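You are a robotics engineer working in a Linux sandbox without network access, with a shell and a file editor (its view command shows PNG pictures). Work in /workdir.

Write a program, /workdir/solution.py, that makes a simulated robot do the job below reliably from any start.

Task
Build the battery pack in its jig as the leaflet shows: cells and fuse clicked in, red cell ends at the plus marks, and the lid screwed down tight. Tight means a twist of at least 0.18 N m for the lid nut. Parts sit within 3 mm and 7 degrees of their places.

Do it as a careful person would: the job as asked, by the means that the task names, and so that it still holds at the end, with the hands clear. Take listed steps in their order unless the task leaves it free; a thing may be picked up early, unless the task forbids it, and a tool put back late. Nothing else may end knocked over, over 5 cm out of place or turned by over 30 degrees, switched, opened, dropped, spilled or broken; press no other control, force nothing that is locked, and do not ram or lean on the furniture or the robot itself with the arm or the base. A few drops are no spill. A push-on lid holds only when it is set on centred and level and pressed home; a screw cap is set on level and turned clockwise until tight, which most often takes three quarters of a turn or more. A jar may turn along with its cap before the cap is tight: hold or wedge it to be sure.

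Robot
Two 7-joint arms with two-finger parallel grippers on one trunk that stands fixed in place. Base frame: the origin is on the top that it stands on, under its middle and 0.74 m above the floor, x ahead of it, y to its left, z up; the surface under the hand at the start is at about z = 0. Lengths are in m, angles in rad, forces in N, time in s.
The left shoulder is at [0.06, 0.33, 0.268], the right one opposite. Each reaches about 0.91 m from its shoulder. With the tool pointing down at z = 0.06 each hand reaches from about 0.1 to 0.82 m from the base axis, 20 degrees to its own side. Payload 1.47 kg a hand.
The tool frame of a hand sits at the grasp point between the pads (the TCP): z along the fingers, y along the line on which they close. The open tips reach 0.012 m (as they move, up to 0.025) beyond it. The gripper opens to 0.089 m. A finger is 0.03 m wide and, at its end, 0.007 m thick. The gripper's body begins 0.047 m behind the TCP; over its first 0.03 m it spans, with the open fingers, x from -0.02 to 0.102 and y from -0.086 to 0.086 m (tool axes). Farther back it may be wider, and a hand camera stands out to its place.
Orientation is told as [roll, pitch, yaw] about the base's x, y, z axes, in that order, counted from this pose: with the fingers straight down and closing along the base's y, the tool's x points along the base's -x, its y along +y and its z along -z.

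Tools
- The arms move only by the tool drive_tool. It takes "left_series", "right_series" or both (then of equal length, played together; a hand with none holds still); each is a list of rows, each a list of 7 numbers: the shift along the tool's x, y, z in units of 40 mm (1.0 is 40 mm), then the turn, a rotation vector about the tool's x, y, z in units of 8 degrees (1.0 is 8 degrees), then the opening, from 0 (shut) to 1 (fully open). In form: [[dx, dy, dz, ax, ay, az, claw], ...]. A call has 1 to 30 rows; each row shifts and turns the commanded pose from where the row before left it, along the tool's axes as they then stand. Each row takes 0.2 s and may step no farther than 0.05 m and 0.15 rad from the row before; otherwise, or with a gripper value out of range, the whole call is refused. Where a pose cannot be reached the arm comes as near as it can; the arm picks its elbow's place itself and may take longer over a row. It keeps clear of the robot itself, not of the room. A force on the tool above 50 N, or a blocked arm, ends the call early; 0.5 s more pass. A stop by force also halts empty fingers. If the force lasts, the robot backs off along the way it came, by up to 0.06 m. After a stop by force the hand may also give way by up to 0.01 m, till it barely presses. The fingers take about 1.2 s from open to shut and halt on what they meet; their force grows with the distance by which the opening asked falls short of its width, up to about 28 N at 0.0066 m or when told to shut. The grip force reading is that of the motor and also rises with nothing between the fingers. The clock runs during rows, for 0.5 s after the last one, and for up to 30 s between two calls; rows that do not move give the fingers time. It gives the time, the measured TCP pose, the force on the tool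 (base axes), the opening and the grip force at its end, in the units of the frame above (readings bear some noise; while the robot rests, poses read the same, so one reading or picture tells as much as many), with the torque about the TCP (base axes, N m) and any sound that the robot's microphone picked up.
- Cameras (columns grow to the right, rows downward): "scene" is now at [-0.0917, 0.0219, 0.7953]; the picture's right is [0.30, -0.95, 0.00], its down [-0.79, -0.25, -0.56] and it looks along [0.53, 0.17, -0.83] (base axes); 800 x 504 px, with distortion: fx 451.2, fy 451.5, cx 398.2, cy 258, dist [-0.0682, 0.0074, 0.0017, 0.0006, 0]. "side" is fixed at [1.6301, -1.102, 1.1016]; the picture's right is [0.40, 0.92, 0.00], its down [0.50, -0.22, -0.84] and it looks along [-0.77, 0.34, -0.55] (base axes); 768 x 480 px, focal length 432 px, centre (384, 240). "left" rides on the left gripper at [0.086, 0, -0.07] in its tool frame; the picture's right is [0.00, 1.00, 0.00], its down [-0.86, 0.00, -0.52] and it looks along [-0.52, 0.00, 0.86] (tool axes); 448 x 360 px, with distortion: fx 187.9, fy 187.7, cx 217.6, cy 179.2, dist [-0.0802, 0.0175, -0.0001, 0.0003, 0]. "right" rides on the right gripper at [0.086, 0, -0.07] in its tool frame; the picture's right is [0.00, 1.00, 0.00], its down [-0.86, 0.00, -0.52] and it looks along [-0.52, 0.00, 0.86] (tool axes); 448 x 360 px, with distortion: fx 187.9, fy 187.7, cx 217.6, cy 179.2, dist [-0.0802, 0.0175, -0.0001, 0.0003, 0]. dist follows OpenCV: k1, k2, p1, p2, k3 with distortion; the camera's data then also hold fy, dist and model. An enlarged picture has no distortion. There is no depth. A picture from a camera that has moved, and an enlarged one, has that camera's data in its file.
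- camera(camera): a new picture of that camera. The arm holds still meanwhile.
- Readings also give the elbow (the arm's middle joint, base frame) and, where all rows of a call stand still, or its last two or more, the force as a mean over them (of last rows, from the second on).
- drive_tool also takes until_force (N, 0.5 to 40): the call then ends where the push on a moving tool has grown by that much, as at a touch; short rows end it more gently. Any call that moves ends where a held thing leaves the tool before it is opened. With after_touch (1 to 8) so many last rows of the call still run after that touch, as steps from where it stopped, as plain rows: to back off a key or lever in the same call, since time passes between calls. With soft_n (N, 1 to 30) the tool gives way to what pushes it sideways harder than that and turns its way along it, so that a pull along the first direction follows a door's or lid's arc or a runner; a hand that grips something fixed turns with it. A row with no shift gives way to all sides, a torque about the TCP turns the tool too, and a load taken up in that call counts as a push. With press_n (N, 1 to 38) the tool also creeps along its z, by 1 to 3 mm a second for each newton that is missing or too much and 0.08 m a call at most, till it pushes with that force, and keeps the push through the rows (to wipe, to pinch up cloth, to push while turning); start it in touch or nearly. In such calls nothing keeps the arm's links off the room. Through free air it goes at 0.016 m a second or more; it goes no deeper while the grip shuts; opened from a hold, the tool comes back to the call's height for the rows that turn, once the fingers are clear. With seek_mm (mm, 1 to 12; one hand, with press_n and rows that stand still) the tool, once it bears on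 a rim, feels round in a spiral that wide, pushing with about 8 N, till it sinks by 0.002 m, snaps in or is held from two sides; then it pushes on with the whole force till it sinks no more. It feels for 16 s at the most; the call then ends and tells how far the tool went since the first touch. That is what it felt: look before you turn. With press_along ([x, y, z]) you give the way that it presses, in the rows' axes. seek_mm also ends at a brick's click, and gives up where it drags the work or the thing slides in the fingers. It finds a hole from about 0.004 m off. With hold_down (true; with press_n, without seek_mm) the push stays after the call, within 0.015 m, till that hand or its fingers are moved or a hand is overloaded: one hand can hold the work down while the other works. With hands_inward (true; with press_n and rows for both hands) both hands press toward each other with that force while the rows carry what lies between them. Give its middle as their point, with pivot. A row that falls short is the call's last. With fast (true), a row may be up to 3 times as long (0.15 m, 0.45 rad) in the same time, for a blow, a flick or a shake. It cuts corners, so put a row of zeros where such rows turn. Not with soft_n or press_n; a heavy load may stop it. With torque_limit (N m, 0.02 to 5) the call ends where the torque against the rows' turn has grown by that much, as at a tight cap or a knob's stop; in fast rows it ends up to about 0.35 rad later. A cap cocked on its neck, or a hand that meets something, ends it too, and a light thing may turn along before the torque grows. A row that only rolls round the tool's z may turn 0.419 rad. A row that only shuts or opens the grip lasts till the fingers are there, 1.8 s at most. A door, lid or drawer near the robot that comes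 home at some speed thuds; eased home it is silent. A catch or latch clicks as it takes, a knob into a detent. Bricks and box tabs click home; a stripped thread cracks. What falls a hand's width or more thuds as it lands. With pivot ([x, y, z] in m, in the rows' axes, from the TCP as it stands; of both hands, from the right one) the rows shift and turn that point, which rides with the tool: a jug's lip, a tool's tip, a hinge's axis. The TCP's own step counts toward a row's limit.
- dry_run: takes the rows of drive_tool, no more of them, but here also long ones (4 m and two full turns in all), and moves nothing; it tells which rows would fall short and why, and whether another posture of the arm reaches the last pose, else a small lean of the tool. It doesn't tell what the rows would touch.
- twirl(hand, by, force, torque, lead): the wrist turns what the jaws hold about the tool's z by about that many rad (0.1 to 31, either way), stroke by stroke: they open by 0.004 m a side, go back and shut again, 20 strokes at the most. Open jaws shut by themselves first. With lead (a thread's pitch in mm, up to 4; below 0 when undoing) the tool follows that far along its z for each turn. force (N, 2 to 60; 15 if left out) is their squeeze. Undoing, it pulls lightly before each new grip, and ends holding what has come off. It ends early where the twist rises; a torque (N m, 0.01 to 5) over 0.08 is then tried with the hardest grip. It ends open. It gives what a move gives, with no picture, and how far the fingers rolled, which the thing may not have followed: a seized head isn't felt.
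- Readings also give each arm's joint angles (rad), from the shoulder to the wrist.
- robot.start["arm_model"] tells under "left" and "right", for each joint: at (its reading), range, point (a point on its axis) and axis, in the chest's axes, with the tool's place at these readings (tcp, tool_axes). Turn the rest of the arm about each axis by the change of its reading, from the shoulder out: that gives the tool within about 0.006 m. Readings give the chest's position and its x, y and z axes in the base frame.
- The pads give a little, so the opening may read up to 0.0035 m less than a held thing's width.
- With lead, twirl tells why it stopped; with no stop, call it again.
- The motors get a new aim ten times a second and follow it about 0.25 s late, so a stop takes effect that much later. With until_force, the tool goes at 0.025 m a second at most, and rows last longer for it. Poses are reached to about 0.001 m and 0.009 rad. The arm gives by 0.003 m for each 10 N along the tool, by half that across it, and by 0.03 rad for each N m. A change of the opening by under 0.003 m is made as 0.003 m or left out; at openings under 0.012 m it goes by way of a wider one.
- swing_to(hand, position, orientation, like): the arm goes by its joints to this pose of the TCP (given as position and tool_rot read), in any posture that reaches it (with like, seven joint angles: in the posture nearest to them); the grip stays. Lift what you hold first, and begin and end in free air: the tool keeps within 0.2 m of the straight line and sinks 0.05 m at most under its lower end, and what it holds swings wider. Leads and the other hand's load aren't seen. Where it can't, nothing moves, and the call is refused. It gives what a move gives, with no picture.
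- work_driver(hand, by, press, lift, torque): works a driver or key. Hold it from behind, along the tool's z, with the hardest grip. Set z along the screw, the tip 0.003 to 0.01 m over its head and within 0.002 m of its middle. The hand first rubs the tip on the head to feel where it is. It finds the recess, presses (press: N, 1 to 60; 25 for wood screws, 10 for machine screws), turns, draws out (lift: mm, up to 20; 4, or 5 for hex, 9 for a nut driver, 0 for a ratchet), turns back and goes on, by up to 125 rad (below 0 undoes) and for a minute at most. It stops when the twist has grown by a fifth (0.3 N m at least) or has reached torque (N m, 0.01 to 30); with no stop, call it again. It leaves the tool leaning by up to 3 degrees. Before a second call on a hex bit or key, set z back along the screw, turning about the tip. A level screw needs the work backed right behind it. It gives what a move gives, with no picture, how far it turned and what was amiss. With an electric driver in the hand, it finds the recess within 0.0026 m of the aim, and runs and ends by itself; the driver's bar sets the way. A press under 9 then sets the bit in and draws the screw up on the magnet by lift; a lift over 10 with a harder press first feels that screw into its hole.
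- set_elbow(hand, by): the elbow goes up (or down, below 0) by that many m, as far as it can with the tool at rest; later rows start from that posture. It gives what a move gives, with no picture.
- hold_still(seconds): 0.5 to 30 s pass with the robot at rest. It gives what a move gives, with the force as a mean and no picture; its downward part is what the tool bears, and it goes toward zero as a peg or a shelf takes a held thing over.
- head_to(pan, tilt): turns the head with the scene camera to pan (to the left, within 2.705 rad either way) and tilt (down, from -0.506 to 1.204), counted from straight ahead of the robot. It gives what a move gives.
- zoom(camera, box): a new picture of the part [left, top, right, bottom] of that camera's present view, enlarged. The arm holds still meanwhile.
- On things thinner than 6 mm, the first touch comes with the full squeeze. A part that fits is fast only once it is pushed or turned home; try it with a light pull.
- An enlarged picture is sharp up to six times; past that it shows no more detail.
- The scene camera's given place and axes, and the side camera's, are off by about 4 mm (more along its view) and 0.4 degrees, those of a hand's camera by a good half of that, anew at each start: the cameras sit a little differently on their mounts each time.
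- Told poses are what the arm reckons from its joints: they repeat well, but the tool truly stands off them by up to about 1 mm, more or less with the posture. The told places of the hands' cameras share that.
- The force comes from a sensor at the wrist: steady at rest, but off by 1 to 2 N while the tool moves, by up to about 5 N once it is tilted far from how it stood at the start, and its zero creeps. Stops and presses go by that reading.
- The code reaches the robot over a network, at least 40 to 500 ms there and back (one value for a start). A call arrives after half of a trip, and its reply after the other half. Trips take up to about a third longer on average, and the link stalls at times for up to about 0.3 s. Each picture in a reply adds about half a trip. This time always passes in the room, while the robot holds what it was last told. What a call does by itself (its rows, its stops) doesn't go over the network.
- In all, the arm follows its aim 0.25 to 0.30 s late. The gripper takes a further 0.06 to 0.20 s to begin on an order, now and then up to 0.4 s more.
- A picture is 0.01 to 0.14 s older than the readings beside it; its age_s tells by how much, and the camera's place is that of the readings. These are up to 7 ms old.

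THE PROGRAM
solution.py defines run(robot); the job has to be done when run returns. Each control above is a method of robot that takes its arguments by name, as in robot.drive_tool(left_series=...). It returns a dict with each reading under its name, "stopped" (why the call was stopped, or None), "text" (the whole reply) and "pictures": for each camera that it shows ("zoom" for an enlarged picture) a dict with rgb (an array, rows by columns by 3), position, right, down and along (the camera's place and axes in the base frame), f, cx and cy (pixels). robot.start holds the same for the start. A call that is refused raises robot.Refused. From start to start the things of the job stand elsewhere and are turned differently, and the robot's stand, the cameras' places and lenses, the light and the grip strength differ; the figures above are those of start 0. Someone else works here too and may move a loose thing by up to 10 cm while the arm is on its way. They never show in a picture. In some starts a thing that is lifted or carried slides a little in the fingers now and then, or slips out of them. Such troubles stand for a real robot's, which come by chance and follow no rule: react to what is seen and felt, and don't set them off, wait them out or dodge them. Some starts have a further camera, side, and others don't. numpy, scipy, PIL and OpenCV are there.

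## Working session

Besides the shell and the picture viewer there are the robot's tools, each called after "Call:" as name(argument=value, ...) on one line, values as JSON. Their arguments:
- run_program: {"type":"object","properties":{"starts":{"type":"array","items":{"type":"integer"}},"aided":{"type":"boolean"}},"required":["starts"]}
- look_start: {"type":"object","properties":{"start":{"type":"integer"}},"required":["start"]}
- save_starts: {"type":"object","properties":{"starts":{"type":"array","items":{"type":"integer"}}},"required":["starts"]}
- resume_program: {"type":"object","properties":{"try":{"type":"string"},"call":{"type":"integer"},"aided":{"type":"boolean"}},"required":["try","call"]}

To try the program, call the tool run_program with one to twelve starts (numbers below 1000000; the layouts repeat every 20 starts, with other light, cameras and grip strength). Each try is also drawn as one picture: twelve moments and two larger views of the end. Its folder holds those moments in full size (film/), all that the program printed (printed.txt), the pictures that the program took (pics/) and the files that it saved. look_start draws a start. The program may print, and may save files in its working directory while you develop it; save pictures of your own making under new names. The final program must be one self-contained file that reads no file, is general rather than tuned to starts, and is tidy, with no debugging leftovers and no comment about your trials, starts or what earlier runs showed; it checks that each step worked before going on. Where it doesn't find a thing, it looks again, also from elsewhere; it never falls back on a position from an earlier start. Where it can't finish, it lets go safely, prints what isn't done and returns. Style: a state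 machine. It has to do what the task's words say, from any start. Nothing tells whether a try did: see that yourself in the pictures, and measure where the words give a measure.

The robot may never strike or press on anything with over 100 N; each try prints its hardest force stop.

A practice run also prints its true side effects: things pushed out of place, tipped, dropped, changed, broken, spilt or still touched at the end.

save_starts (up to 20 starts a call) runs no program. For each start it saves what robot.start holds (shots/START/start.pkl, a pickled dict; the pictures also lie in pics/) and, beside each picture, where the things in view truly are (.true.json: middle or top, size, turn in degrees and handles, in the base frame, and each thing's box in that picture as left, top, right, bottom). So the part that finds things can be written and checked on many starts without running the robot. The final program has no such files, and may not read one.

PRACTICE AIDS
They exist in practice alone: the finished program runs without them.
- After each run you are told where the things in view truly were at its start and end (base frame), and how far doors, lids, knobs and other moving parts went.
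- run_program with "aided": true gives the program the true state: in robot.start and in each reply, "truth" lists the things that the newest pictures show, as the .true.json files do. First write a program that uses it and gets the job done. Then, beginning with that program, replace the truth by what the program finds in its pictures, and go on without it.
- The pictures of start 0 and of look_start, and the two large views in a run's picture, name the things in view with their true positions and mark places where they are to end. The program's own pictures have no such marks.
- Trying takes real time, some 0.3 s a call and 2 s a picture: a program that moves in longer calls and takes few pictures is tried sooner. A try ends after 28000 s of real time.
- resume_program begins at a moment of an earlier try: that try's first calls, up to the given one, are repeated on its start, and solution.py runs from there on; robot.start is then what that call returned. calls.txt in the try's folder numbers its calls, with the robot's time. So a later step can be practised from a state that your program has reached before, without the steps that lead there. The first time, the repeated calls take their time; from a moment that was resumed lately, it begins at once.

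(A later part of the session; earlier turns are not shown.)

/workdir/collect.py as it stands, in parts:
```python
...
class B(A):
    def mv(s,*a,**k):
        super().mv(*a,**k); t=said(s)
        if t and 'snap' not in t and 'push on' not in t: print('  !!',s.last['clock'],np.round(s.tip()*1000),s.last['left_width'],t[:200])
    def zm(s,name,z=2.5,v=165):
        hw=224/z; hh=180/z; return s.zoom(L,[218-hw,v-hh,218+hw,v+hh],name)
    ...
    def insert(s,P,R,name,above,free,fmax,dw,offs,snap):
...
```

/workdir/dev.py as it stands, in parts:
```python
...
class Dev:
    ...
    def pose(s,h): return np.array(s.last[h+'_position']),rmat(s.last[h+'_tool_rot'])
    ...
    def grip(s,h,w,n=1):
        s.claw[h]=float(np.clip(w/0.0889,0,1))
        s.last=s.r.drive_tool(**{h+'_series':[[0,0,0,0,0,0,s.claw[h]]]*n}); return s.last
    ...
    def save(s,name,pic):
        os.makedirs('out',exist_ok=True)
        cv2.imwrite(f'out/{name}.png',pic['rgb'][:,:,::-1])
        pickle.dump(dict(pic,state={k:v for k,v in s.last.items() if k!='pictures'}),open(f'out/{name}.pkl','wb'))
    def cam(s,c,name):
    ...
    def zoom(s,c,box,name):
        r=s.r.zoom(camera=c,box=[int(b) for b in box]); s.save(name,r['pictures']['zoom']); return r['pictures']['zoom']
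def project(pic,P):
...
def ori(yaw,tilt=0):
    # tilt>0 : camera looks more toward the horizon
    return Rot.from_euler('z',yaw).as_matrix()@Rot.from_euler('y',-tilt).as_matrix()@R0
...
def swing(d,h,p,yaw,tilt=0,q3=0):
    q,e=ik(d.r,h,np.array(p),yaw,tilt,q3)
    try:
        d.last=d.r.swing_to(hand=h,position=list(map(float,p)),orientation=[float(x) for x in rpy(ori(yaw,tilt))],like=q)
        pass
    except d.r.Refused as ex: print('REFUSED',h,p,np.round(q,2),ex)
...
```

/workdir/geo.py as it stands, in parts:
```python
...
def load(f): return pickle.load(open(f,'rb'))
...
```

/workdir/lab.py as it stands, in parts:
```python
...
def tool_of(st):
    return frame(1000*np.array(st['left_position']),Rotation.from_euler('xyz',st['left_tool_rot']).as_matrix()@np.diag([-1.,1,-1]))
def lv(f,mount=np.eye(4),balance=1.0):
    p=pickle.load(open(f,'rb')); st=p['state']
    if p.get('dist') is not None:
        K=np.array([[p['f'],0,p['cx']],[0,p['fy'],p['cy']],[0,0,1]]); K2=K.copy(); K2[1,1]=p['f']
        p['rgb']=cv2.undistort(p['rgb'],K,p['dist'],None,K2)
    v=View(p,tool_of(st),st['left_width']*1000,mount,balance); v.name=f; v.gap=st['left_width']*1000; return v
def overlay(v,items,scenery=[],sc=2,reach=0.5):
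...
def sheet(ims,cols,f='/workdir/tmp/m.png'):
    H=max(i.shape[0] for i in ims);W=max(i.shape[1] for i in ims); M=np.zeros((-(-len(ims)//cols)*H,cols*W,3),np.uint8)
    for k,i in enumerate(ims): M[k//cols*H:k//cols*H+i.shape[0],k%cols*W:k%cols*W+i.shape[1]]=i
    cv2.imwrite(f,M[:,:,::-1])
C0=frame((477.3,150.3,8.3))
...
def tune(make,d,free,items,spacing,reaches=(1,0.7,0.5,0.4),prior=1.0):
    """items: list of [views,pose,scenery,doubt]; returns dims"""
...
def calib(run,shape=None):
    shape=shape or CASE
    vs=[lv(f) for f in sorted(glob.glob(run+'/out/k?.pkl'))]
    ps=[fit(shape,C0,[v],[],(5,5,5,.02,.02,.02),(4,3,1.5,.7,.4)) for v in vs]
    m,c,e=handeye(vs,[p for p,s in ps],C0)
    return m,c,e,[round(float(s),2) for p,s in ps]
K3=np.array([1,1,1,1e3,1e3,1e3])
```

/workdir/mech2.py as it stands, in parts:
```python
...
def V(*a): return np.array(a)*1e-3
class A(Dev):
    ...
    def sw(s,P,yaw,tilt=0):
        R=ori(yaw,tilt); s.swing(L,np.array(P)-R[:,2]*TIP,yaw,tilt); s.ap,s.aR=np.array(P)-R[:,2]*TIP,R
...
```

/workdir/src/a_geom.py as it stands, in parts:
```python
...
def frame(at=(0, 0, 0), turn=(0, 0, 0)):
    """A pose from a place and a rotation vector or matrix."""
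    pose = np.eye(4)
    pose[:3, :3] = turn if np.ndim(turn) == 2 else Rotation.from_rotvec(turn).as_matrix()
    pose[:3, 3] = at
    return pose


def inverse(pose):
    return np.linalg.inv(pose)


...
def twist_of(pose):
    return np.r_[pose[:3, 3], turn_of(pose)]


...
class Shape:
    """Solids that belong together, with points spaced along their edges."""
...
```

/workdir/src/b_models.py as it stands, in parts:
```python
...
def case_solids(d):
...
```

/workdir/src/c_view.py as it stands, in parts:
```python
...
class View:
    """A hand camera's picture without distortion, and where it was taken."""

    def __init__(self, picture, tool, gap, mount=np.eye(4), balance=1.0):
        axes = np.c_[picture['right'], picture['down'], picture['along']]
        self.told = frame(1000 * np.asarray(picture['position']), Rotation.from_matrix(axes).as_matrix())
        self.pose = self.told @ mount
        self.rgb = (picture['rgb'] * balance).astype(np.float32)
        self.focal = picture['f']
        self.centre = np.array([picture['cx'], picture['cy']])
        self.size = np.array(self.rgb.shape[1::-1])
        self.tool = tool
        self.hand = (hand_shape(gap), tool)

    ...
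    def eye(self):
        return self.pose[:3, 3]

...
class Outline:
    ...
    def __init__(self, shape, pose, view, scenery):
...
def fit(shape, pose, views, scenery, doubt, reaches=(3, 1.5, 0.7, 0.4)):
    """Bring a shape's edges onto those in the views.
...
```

View /workdir/tmp/m.png

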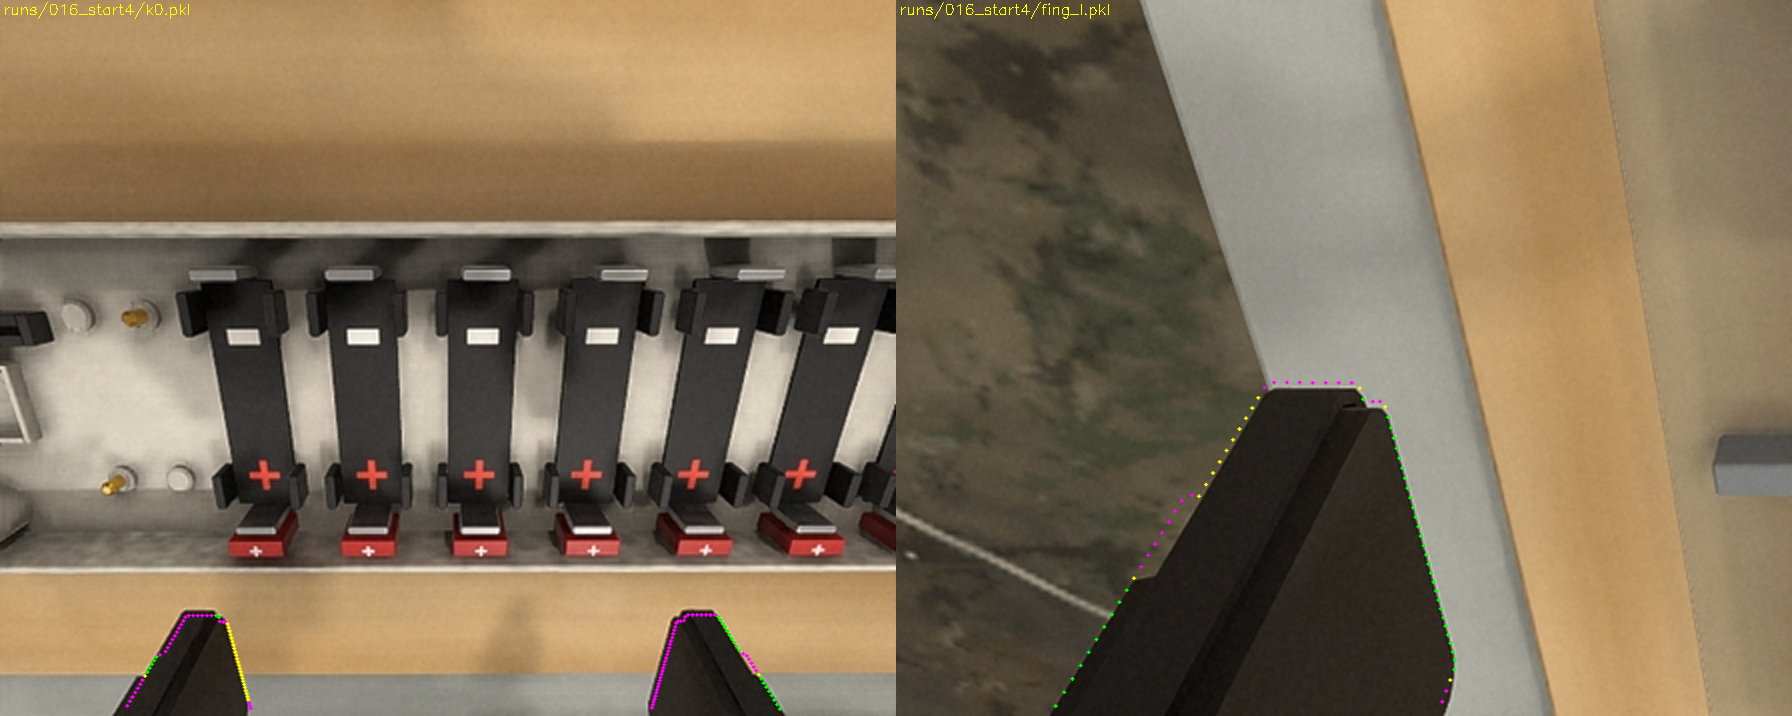

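```bash
cd /workdir && cat > t2.py <<'EOF'
from lab import *
for s in (1,4):
    st=pickle.load(open(f'shots/{s}/start.pkl','rb')); p=st['pictures']['left']; v=View(p,tool_of(st),89); ref=inverse(v.tool)@v.told; print(twist_of(ref)*K3)
    for n in('k0','k1','k2','k3','k4','fing_l','fing_r','cell0_0hov','cell0_1held','cell0_2wide','cell0_3near','fuse_3near'):
        v=lv(f'runs/016_start{s}/out/{n}.pkl'); print(n,twist_of(inverse(v.tool)@v.told@inverse(ref))*K3)
EOF
python3 t2.py
```

```text
[  85.     -0.2   -70.9  -425.91 -426.01 1528.66]
k0 [ 0.64  1.51 -0.76 -1.57 -4.29 -0.3 ]
k1 [ 0.35  0.86 -0.55 -2.01  0.15 -1.1 ]
k2 [ 1.61  0.53  0.55 -0.98  1.15 -1.45]
k3 [ 1.08 -0.74  0.01  0.84  1.1  -1.92]
k4 [ 1.47  0.52  0.27 -1.82 -0.14  0.87]
fing_l [ 1.29  0.58 -0.33 -0.65  0.47 -0.82]
fing_r [ 1.3   0.48 -0.33 -0.65  0.56 -0.87]
cell0_0hov [ 1.55  0.52 -0.19 -1.36  0.04 -1.68]
cell0_1held [ 1.6   0.45  0.01 -1.44 -0.18 -2.04]
cell0_2wide [ 0.43  0.87 -0.31 -1.13 -1.69 -0.6 ]
cell0_3near [ 0.33  0.97 -0.33 -1.13 -1.69 -0.6 ]
fuse_3near [ 1.5   0.65  0.01 -0.13 -0.69 -1.54]
[  86.6     0.23  -70.7  -427.74 -426.14 1529.59]
k0 [-0.45 -1.09  0.23 -1.85  1.32 -2.3 ]
k1 [-0.91 -0.8  -0.21 -2.5   1.32 -1.64]
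k2 [-1.2  -0.33 -0.35  2.1   2.02 -2.46]
k3 [-1.4   0.1  -0.37  2.83  0.44 -3.88]
k4 [-1.15 -0.19 -0.3   1.06  0.41  1.41]
fing_l [-1.5  -0.45 -0.32  1.32  0.61 -2.01]
fing_r [-1.5  -0.45 -0.32  1.32  0.61 -2.01]
cell0_0hov [-1.19 -0.24 -1.1   2.    4.1  -1.4 ]
cell0_1held [-1.42 -0.49 -0.35  1.9   2.88 -0.79]
cell0_2wide [-0.63 -1.02 -0.23  0.86  1.88 -0.12]
cell0_3near [-0.63 -1.02 -0.23  0.86  1.88 -0.12]
fuse_3near [-1.62 -0.36  0.12  2.58  2.56 -0.61]
```

```bash
cd /workdir && python3 - <<'EOF'
s=open('dev.py').read()
s=s.replace("r=s.r.zoom(camera=c,box=[int(b) for b in box]); s.save","r=s.r.zoom(camera=c,box=[int(b) for b in box]); s.before=s.last; s.last=r; s.save")
s=s.replace("pickle.dump(dict(pic,state=","pickle.dump(dict(pic,before={k:v for k,v in getattr(s,'before',{}).items() if k!='pictures'},state=")
open('dev.py','w').write(s)
EOF
cat > solution.py <<'EOF'
import sys
sys.path.insert(0,'/workdir')
from collect import *
def run(robot):
    d=B(robot); rng=np.random.default_rng(0)
    d.swing('right',[0.40,-0.30,0.42],pi)
    d.sw(V(480,150,80),-pi/2)
    for j,yaw in enumerate((-pi/2,-pi)):
        for i in range(9):
            d.mv(V(480,140,65)+V(*rng.uniform(-4,4,3)),ori(yaw),0.0889); d.zm(f'n{j}_{i}',1.6,150)
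    d.mv(V(480,170,90),ori(-pi/2))
    for w in (89,70,50,40,30,20,10):
        d.grip(L,w/1000); d.zoom(L,[118,130,318,290],f'w{w}')
    r=robot.dry_run(left_series=[[0,0,0,0,0,0,1],[0,-20,0,0,0,0,1]]); print({k:v for k,v in r.items()})
    print(d.last.keys()); print(d.zoom(L,[0,0,448,360],'full')['f'],d.last['text'][-300:])
EOF
```

```text
(no output)
```

Call:
run_program(starts=[1,4])

```text
start 1: the program ran to its end; ended at 47 s after 55 calls; force stops 0; side effects: none; picture: runs/017_start1/film.png
truly, at the start (base frame, m): protection board middle [0.232, 0.105, 0.023], turned 180.0 degrees; output module middle [0.213, 0.185, 0.019], turned -180.0 degrees; battery case lid middle [0.487, 0.3, 0.031], turned -180.0 degrees; pack cell middle [0.747, 0.334, 0.017], turned -90.0 degrees; pack cell middle [0.747, 0.297, 0.017], turned 90.0 degrees; pack cell middle [0.747, 0.26, 0.017], turned 90.0 degrees; pack cell middle [0.747, 0.223, 0.017], turned -90.0 degrees; pack cell middle [0.747, 0.186, 0.017], turned 90.0 degrees; pack cell middle [0.747, 0.149, 0.017], turned -90.0 degrees; pack cell middle [0.747, 0.112, 0.017], turned -90.0 degrees; pack cell middle [0.747, 0.075, 0.017], turned 90.0 degrees; lid nut middle [0.242, 0.33, 0.016], turned -180.0 degrees; lid nut middle [0.18, 0.33, 0.016], turned -180.0 degrees; lid nut middle [0.242, 0.265, 0.016], turned -180.0 degrees; lid nut middle [0.18, 0.265, 0.016], turned -180.0 degrees; battery pack leaflet middle [0.514, -0.098, 0.133], turned -174.0 degrees
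truly, at the end (base frame, m): protection board middle [0.232, 0.105, 0.023], turned 180.0 degrees; output module middle [0.213, 0.185, 0.019], turned -180.0 degrees; battery case lid middle [0.487, 0.3, 0.031], turned -180.0 degrees; pack cell middle [0.747, 0.334, 0.017], turned -90.0 degrees; pack cell middle [0.747, 0.297, 0.017], turned 90.0 degrees; pack cell middle [0.747, 0.26, 0.017], turned 90.0 degrees; pack cell middle [0.747, 0.223, 0.017], turned -90.0 degrees; pack cell middle [0.747, 0.186, 0.017], turned 90.0 degrees; pack cell middle [0.747, 0.149, 0.017], turned -90.0 degrees; pack cell middle [0.747, 0.112, 0.017], turned -90.0 degrees; pack cell middle [0.747, 0.075, 0.017], turned 90.0 degrees; pack fuse middle [0.167, 0.105, 0.02], turned -180.0 degrees; lid nut middle [0.242, 0.33, 0.016], turned -180.0 degrees; lid nut middle [0.18, 0.33, 0.016], turned -180.0 degrees; lid nut middle [0.242, 0.265, 0.016], turned -180.0 degrees; lid nut middle [0.18, 0.265, 0.016], turned -180.0 degrees
{'stopped': None, 'text': "left hand would fall short: row 2 (row 2: the arm would meet the robot's body; short by 0.44 m and 0.0 rad; another posture of the arm reaches the last pose)", 'left hand would fall short': "row 2 (row 2: the arm would meet the robot's body; short by 0.44 m and 0.0 rad; another posture of the arm reaches the last pose)", 'pictures': {}}
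dict_keys(['stopped', 'text', '2.13 times; it has an f, cx and cy of its own', 'pictures'])
170.2 0.91 times; it has an f, cx and cy of its own

start 4: the program ran to its end; ended at 57 s after 55 calls; force stops 0; side effects: none; picture: runs/017_start4/film.png
truly, at the start (base frame, m): protection board middle [0.232, 0.105, 0.023], turned 180.0 degrees; output module middle [0.213, 0.185, 0.019], turned -180.0 degrees; battery case lid middle [0.487, 0.3, 0.031], turned -180.0 degrees; pack cell middle [0.747, 0.334, 0.017], turned -90.0 degrees; pack cell middle [0.747, 0.297, 0.017], turned 90.0 degrees; pack cell middle [0.747, 0.26, 0.017], turned 90.0 degrees; pack cell middle [0.747, 0.223, 0.017], turned -90.0 degrees; pack cell middle [0.747, 0.186, 0.017], turned 90.0 degrees; pack cell middle [0.747, 0.149, 0.017], turned -90.0 degrees; pack cell middle [0.747, 0.112, 0.017], turned -90.0 degrees; pack cell middle [0.747, 0.075, 0.017], turned 90.0 degrees; pack fuse middle [0.167, 0.105, 0.02], turned -180.0 degrees; lid nut middle [0.242, 0.33, 0.016], turned -180.0 degrees; lid nut middle [0.18, 0.33, 0.016], turned -180.0 degrees; lid nut middle [0.242, 0.265, 0.016], turned -180.0 degrees; lid nut middle [0.18, 0.265, 0.016], turned -180.0 degrees
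truly, at the end (base frame, m): protection board middle [0.232, 0.105, 0.023], turned 180.0 degrees; output module middle [0.213, 0.185, 0.019], turned -180.0 degrees; battery case lid middle [0.487, 0.3, 0.031], turned -180.0 degrees; pack cell middle [0.747, 0.334, 0.017], turned -90.0 degrees; pack cell middle [0.747, 0.297, 0.017], turned 90.0 degrees; pack cell middle [0.747, 0.26, 0.017], turned 90.0 degrees; pack cell middle [0.747, 0.223, 0.017], turned -90.0 degrees; pack cell middle [0.747, 0.186, 0.017], turned 90.0 degrees; pack cell middle [0.747, 0.149, 0.017], turned -90.0 degrees; pack cell middle [0.747, 0.112, 0.017], turned -90.0 degrees; pack cell middle [0.747, 0.075, 0.017], turned 90.0 degrees; pack fuse middle [0.167, 0.105, 0.02], turned -180.0 degrees; lid nut middle [0.242, 0.33, 0.016], turned -180.0 degrees; lid nut middle [0.18, 0.33, 0.016], turned -180.0 degrees; lid nut middle [0.242, 0.265, 0.016], turned -180.0 degrees; lid nut middle [0.18, 0.265, 0.016], turned -180.0 degrees
{'stopped': None, 'text': "left hand would fall short: row 2 (row 2: the arm would meet the robot's body; short by 0.439 m and 0.0 rad; another posture of the arm reaches the last pose)", 'left hand would fall short': "row 2 (row 2: the arm would meet the robot's body; short by 0.439 m and 0.0 rad; another posture of the arm reaches the last pose)", 'pictures': {}}
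dict_keys(['stopped', 'text', '2.13 times; it has an f, cx and cy of its own', 'pictures'])
170.2 0.91 times; it has an f, cx and cy of its own
```

```bash
cd /workdir && python3 - <<'EOF'
s=open('lab.py').read()
s=s.replace("st=p['state']\n","st=p['state'] if 'left_position' in p['state'] else p['before']\n")
open('lab.py','w').write(s)
s=open('dev.py').read()
s=s.replace("s.before=s.last; s.last=r; s.save","s.save").replace("before={k:v for k,v in getattr(s,'before',{}).items() if k!='pictures'},","")
open('dev.py','w').write(s)
EOF
cat > t2.py <<'EOF'
from lab import *
d=pickle.load(open('tmp/cd.pkl','rb')); shape=Shape(case_solids(d),2)
for s in (1,4):
  m,c,_,_=calib(f'runs/016_start{s}',shape)
  for j in (0,1):
    A=[];B=[];D=[]
    for i in range(9):
        f=f'runs/017_start{s}/out/n{j}_{i}.pkl'
        try: v=lv(f,m)
        except Exception as e: print(f,e); continue
        p,sc=fit(shape,c,[v],[],(2,2,2,.01,.01,.01))
        if not A: ref=inverse(v.tool)@v.pose
        A.append(twist_of(inverse(C0)@p)*K3); B.append(twist_of(inverse(C0)@v.tool@ref@inverse(v.pose)@p)*K3); D.append(twist_of(inverse(v.tool)@v.pose@inverse(ref))*K3)
    print(s,j,'camera',np.std(A,0),'tool',np.std(B,0),'diff',np.std(D,0))
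EOF
python3 t2.py
```

```text
1 0 camera [0.04 0.11 0.08 0.44 0.23 0.21] tool [0.13 0.17 0.1  0.4  0.66 0.21] diff [0.17 0.1  0.13 0.8  0.16 0.33]
1 1 camera [0.1  0.09 0.09 0.51 0.33 0.19] tool [0.15 0.15 0.15 1.07 0.44 0.86] diff [0.14 0.2  0.16 0.71 0.55 0.88]
4 0 camera [0.09 0.13 0.06 0.4  0.21 0.15] tool [0.13 0.23 0.18 0.8  0.11 0.76] diff [0.32 0.19 0.16 0.13 0.6  0.85]
4 1 camera [0.13 0.08 0.06 0.3  0.53 0.12] tool [0.14 0.09 0.15 1.16 0.56 0.47] diff [0.21 0.13 0.14 0.95 0.21 0.45]
```

```bash
cd /workdir && python3 - <<'EOF'
s=open('src/c_view.py').read()
a=s.index("    def __init__(self, picture, tool, gap, mount"); b=s.index("        self.rgb = ")
s=s[:a]+"    def __init__(self, picture, tool, gap, mount, balance=1.0):\n        self.pose = tool @ mount\n"+s[b:]
open('src/c_view.py','w').write(s)
s=open('lab.py').read()
s=s.replace("def lv(f,mount","NOM=frame((86,0,-70),(-.4262,-.4262,1.5288))\ndef lv(f,mount").replace("st['left_width']*1000,mount,balance); ","st['left_width']*1000,NOM@mount,balance); v.told=v.tool@NOM; ")
open('lab.py','w').write(s)
s=open('t1.py').read()
EOF
cat > t1.py <<'EOF'
from lab import *
d=pickle.load(open('tmp/cd.pkl','rb')); shape=Shape(case_solids(d),3)
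def fingers(d):
    s=[]
    for k in(-1,1):
        s+=[box(BLACK,(-d['px1'],d['px1']),(k*d['y0'],k*d['y1']),(-20,d['pz'])),box(BLACK,(-d['qx1'],d['qx1']),(k*d['y1'],k*d['y2']),(-20,d['qz'])),
            box(BLACK,(-8,d['rx']),(k*d['y2'],k*d['y3']),(-20,d['rz']))]
    return s
fd=dict(px1=14.5,y0=44.45,y1=46.3,pz=11.3,qx1=15.5,y2=51.5,qz=12,rx=8,y3=57.5,rz=1)
items=[];ms={}
def local(v):
    v.pose=inverse(v.tool)@v.pose; v.hand=(Shape([box(HAND,1,1,(-99,-98))]),np.eye(4)); return v
for s in range(1,7):
    run=f'runs/016_start{s}'; m,c,e,sc=calib(run,shape); print(s,e.round(2),twist_of(inverse(C0)@c)*K3)
    v=lv(run+'/out/k0.pkl'); dz=c[2,3]-8.3
    m=frame(-dz*v.told[2,:3])@m; ms[s]=m
    fs=[run+f'/out/{n}.pkl' for n in('k0','k1','k2','k3','k4','fing_l')]+glob.glob(f'runs/017_start{s}/out/w89.pkl')+glob.glob(f'runs/017_start{s}/out/n1_0.pkl')
    items.append([[local(lv(f,m)) for f in fs],np.eye(4),[],(.5,.3,.5,1e-4,1e-4,1e-4)])
fd=tune(fingers,fd,[k for k in fd if k not in('y0','qx0')],items,1,(3,2,1.5,1,.7,.5,.4),prior=1.5)
F=Shape(fingers(fd),1); pickle.dump((fd,ms),open('tmp/fd.pkl','wb'))
for s,it in zip(ms,items):
    print(s,twist_of(ms[s])*K3,twist_of(it[1])[:3])
    for v in it[0][:5]+it[0][6:]:
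        p,sc=fit(F,it[1],[v],[],(5,5,5,1e-4,1e-4,1e-4)); print(' ',twist_of(p)[:3],round(sc,2),end='')
    print()
sheet([overlay(items[i][0][k],[(F,items[i][1])]) for i,k in((3,6),(3,5))],2)
EOF
time python3 t1.py
```

```text
1 0.2 [-0.41 -0.17  1.66  0.05 -0.29 -1.58]
2 0.16 [-0.25 -0.38 -0.48 -0.04  0.01 -1.2 ]
3 0.28 [-0.88  0.84  2.09 -0.03  1.16  2.38]
4 0.2 [-0.31  0.31 -2.56  0.04  0.36  1.33]
5 0.3 [-0.2   0.11 -2.13 -0.09  0.18  3.28]
6 0.19 [-0.52 -0.35  0.95  0.01  0.39 -1.24]
px1=13.75 y1=45.40 pz=10.40? qx1=16.13 y2=51.67 qz=9.72? rx=8.53? y3=58.28? rz=0.08? | med 0.045
1 [-0.79  0.18  1.93 -1.89  1.06 -0.97] [-0.74 -0.08  0.39]
  [-0.74 -0.08  0.4 ] 0.99  [-0.73 -0.08  0.39] 1.0  [-0.71 -0.09  0.39] 1.0  [-0.73 -0.09  0.38] 1.0  [-0.72 -0.09  0.4 ] 1.0  [-0.84 -0.07  0.38] 0.9  [-0.69 -0.1   0.4 ] 0.99
2 [ 3.43  1.68  0.3  -0.58  1.1  -1.52] [-0.9  -0.32  0.16]
  [-0.93 -0.31  0.17] 0.96  [-0.93 -0.3   0.18] 0.96  [-0.88 -0.35  0.12] 0.95  [-0.94 -0.32  0.12] 0.93  [-0.9  -0.33  0.17] 0.97
3 [-1.13  3.51  3.94 -0.78 -0.73  2.38] [-0.39  0.05 -1.31]
  [-0.42  0.05 -1.32] 0.98  [-0.41  0.05 -1.33] 0.98  [-0.35  0.04 -1.33] 0.97  [-0.39  0.04 -1.33] 0.98  [-0.36  0.05 -1.3 ] 0.98
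4 [-0.22 -0.98 -3.18  0.73  1.47  0.26] [-0.86  0.01 -0.18]
  [-0.86  0.02 -0.18] 0.99  [-0.85  0.01 -0.18] 0.99  [-0.84 -0.01 -0.18] 0.99  [-0.86  0.   -0.18] 0.99  [-0.84  0.   -0.19] 0.99  [-1.    0.04 -0.2 ] 0.9  [-0.8  -0.   -0.22] 0.99
5 [ 2.1   3.29 -0.68  0.07  0.13  1.54] [-0.49  0.02  0.07]
  [-0.49  0.01  0.08] 0.99  [-0.48  0.03  0.07] 0.99  [-0.43 -0.01  0.04] 0.98  [-0.49  0.01  0.05] 0.99  [-0.44  0.02  0.06] 0.99
6 [-1.72 -1.13  0.59  1.    0.81 -1.56] [-0.64 -0.09  0.4 ]
  [-0.65 -0.09  0.4 ] 1.0  [-0.66 -0.09  0.4 ] 1.0  [-0.63 -0.11  0.39] 1.0  [-0.63 -0.09  0.38] 1.0  [-0.62 -0.1   0.38] 0.99
real	0m6.076s
user	0m6.096s
sys	0m0.109s
```

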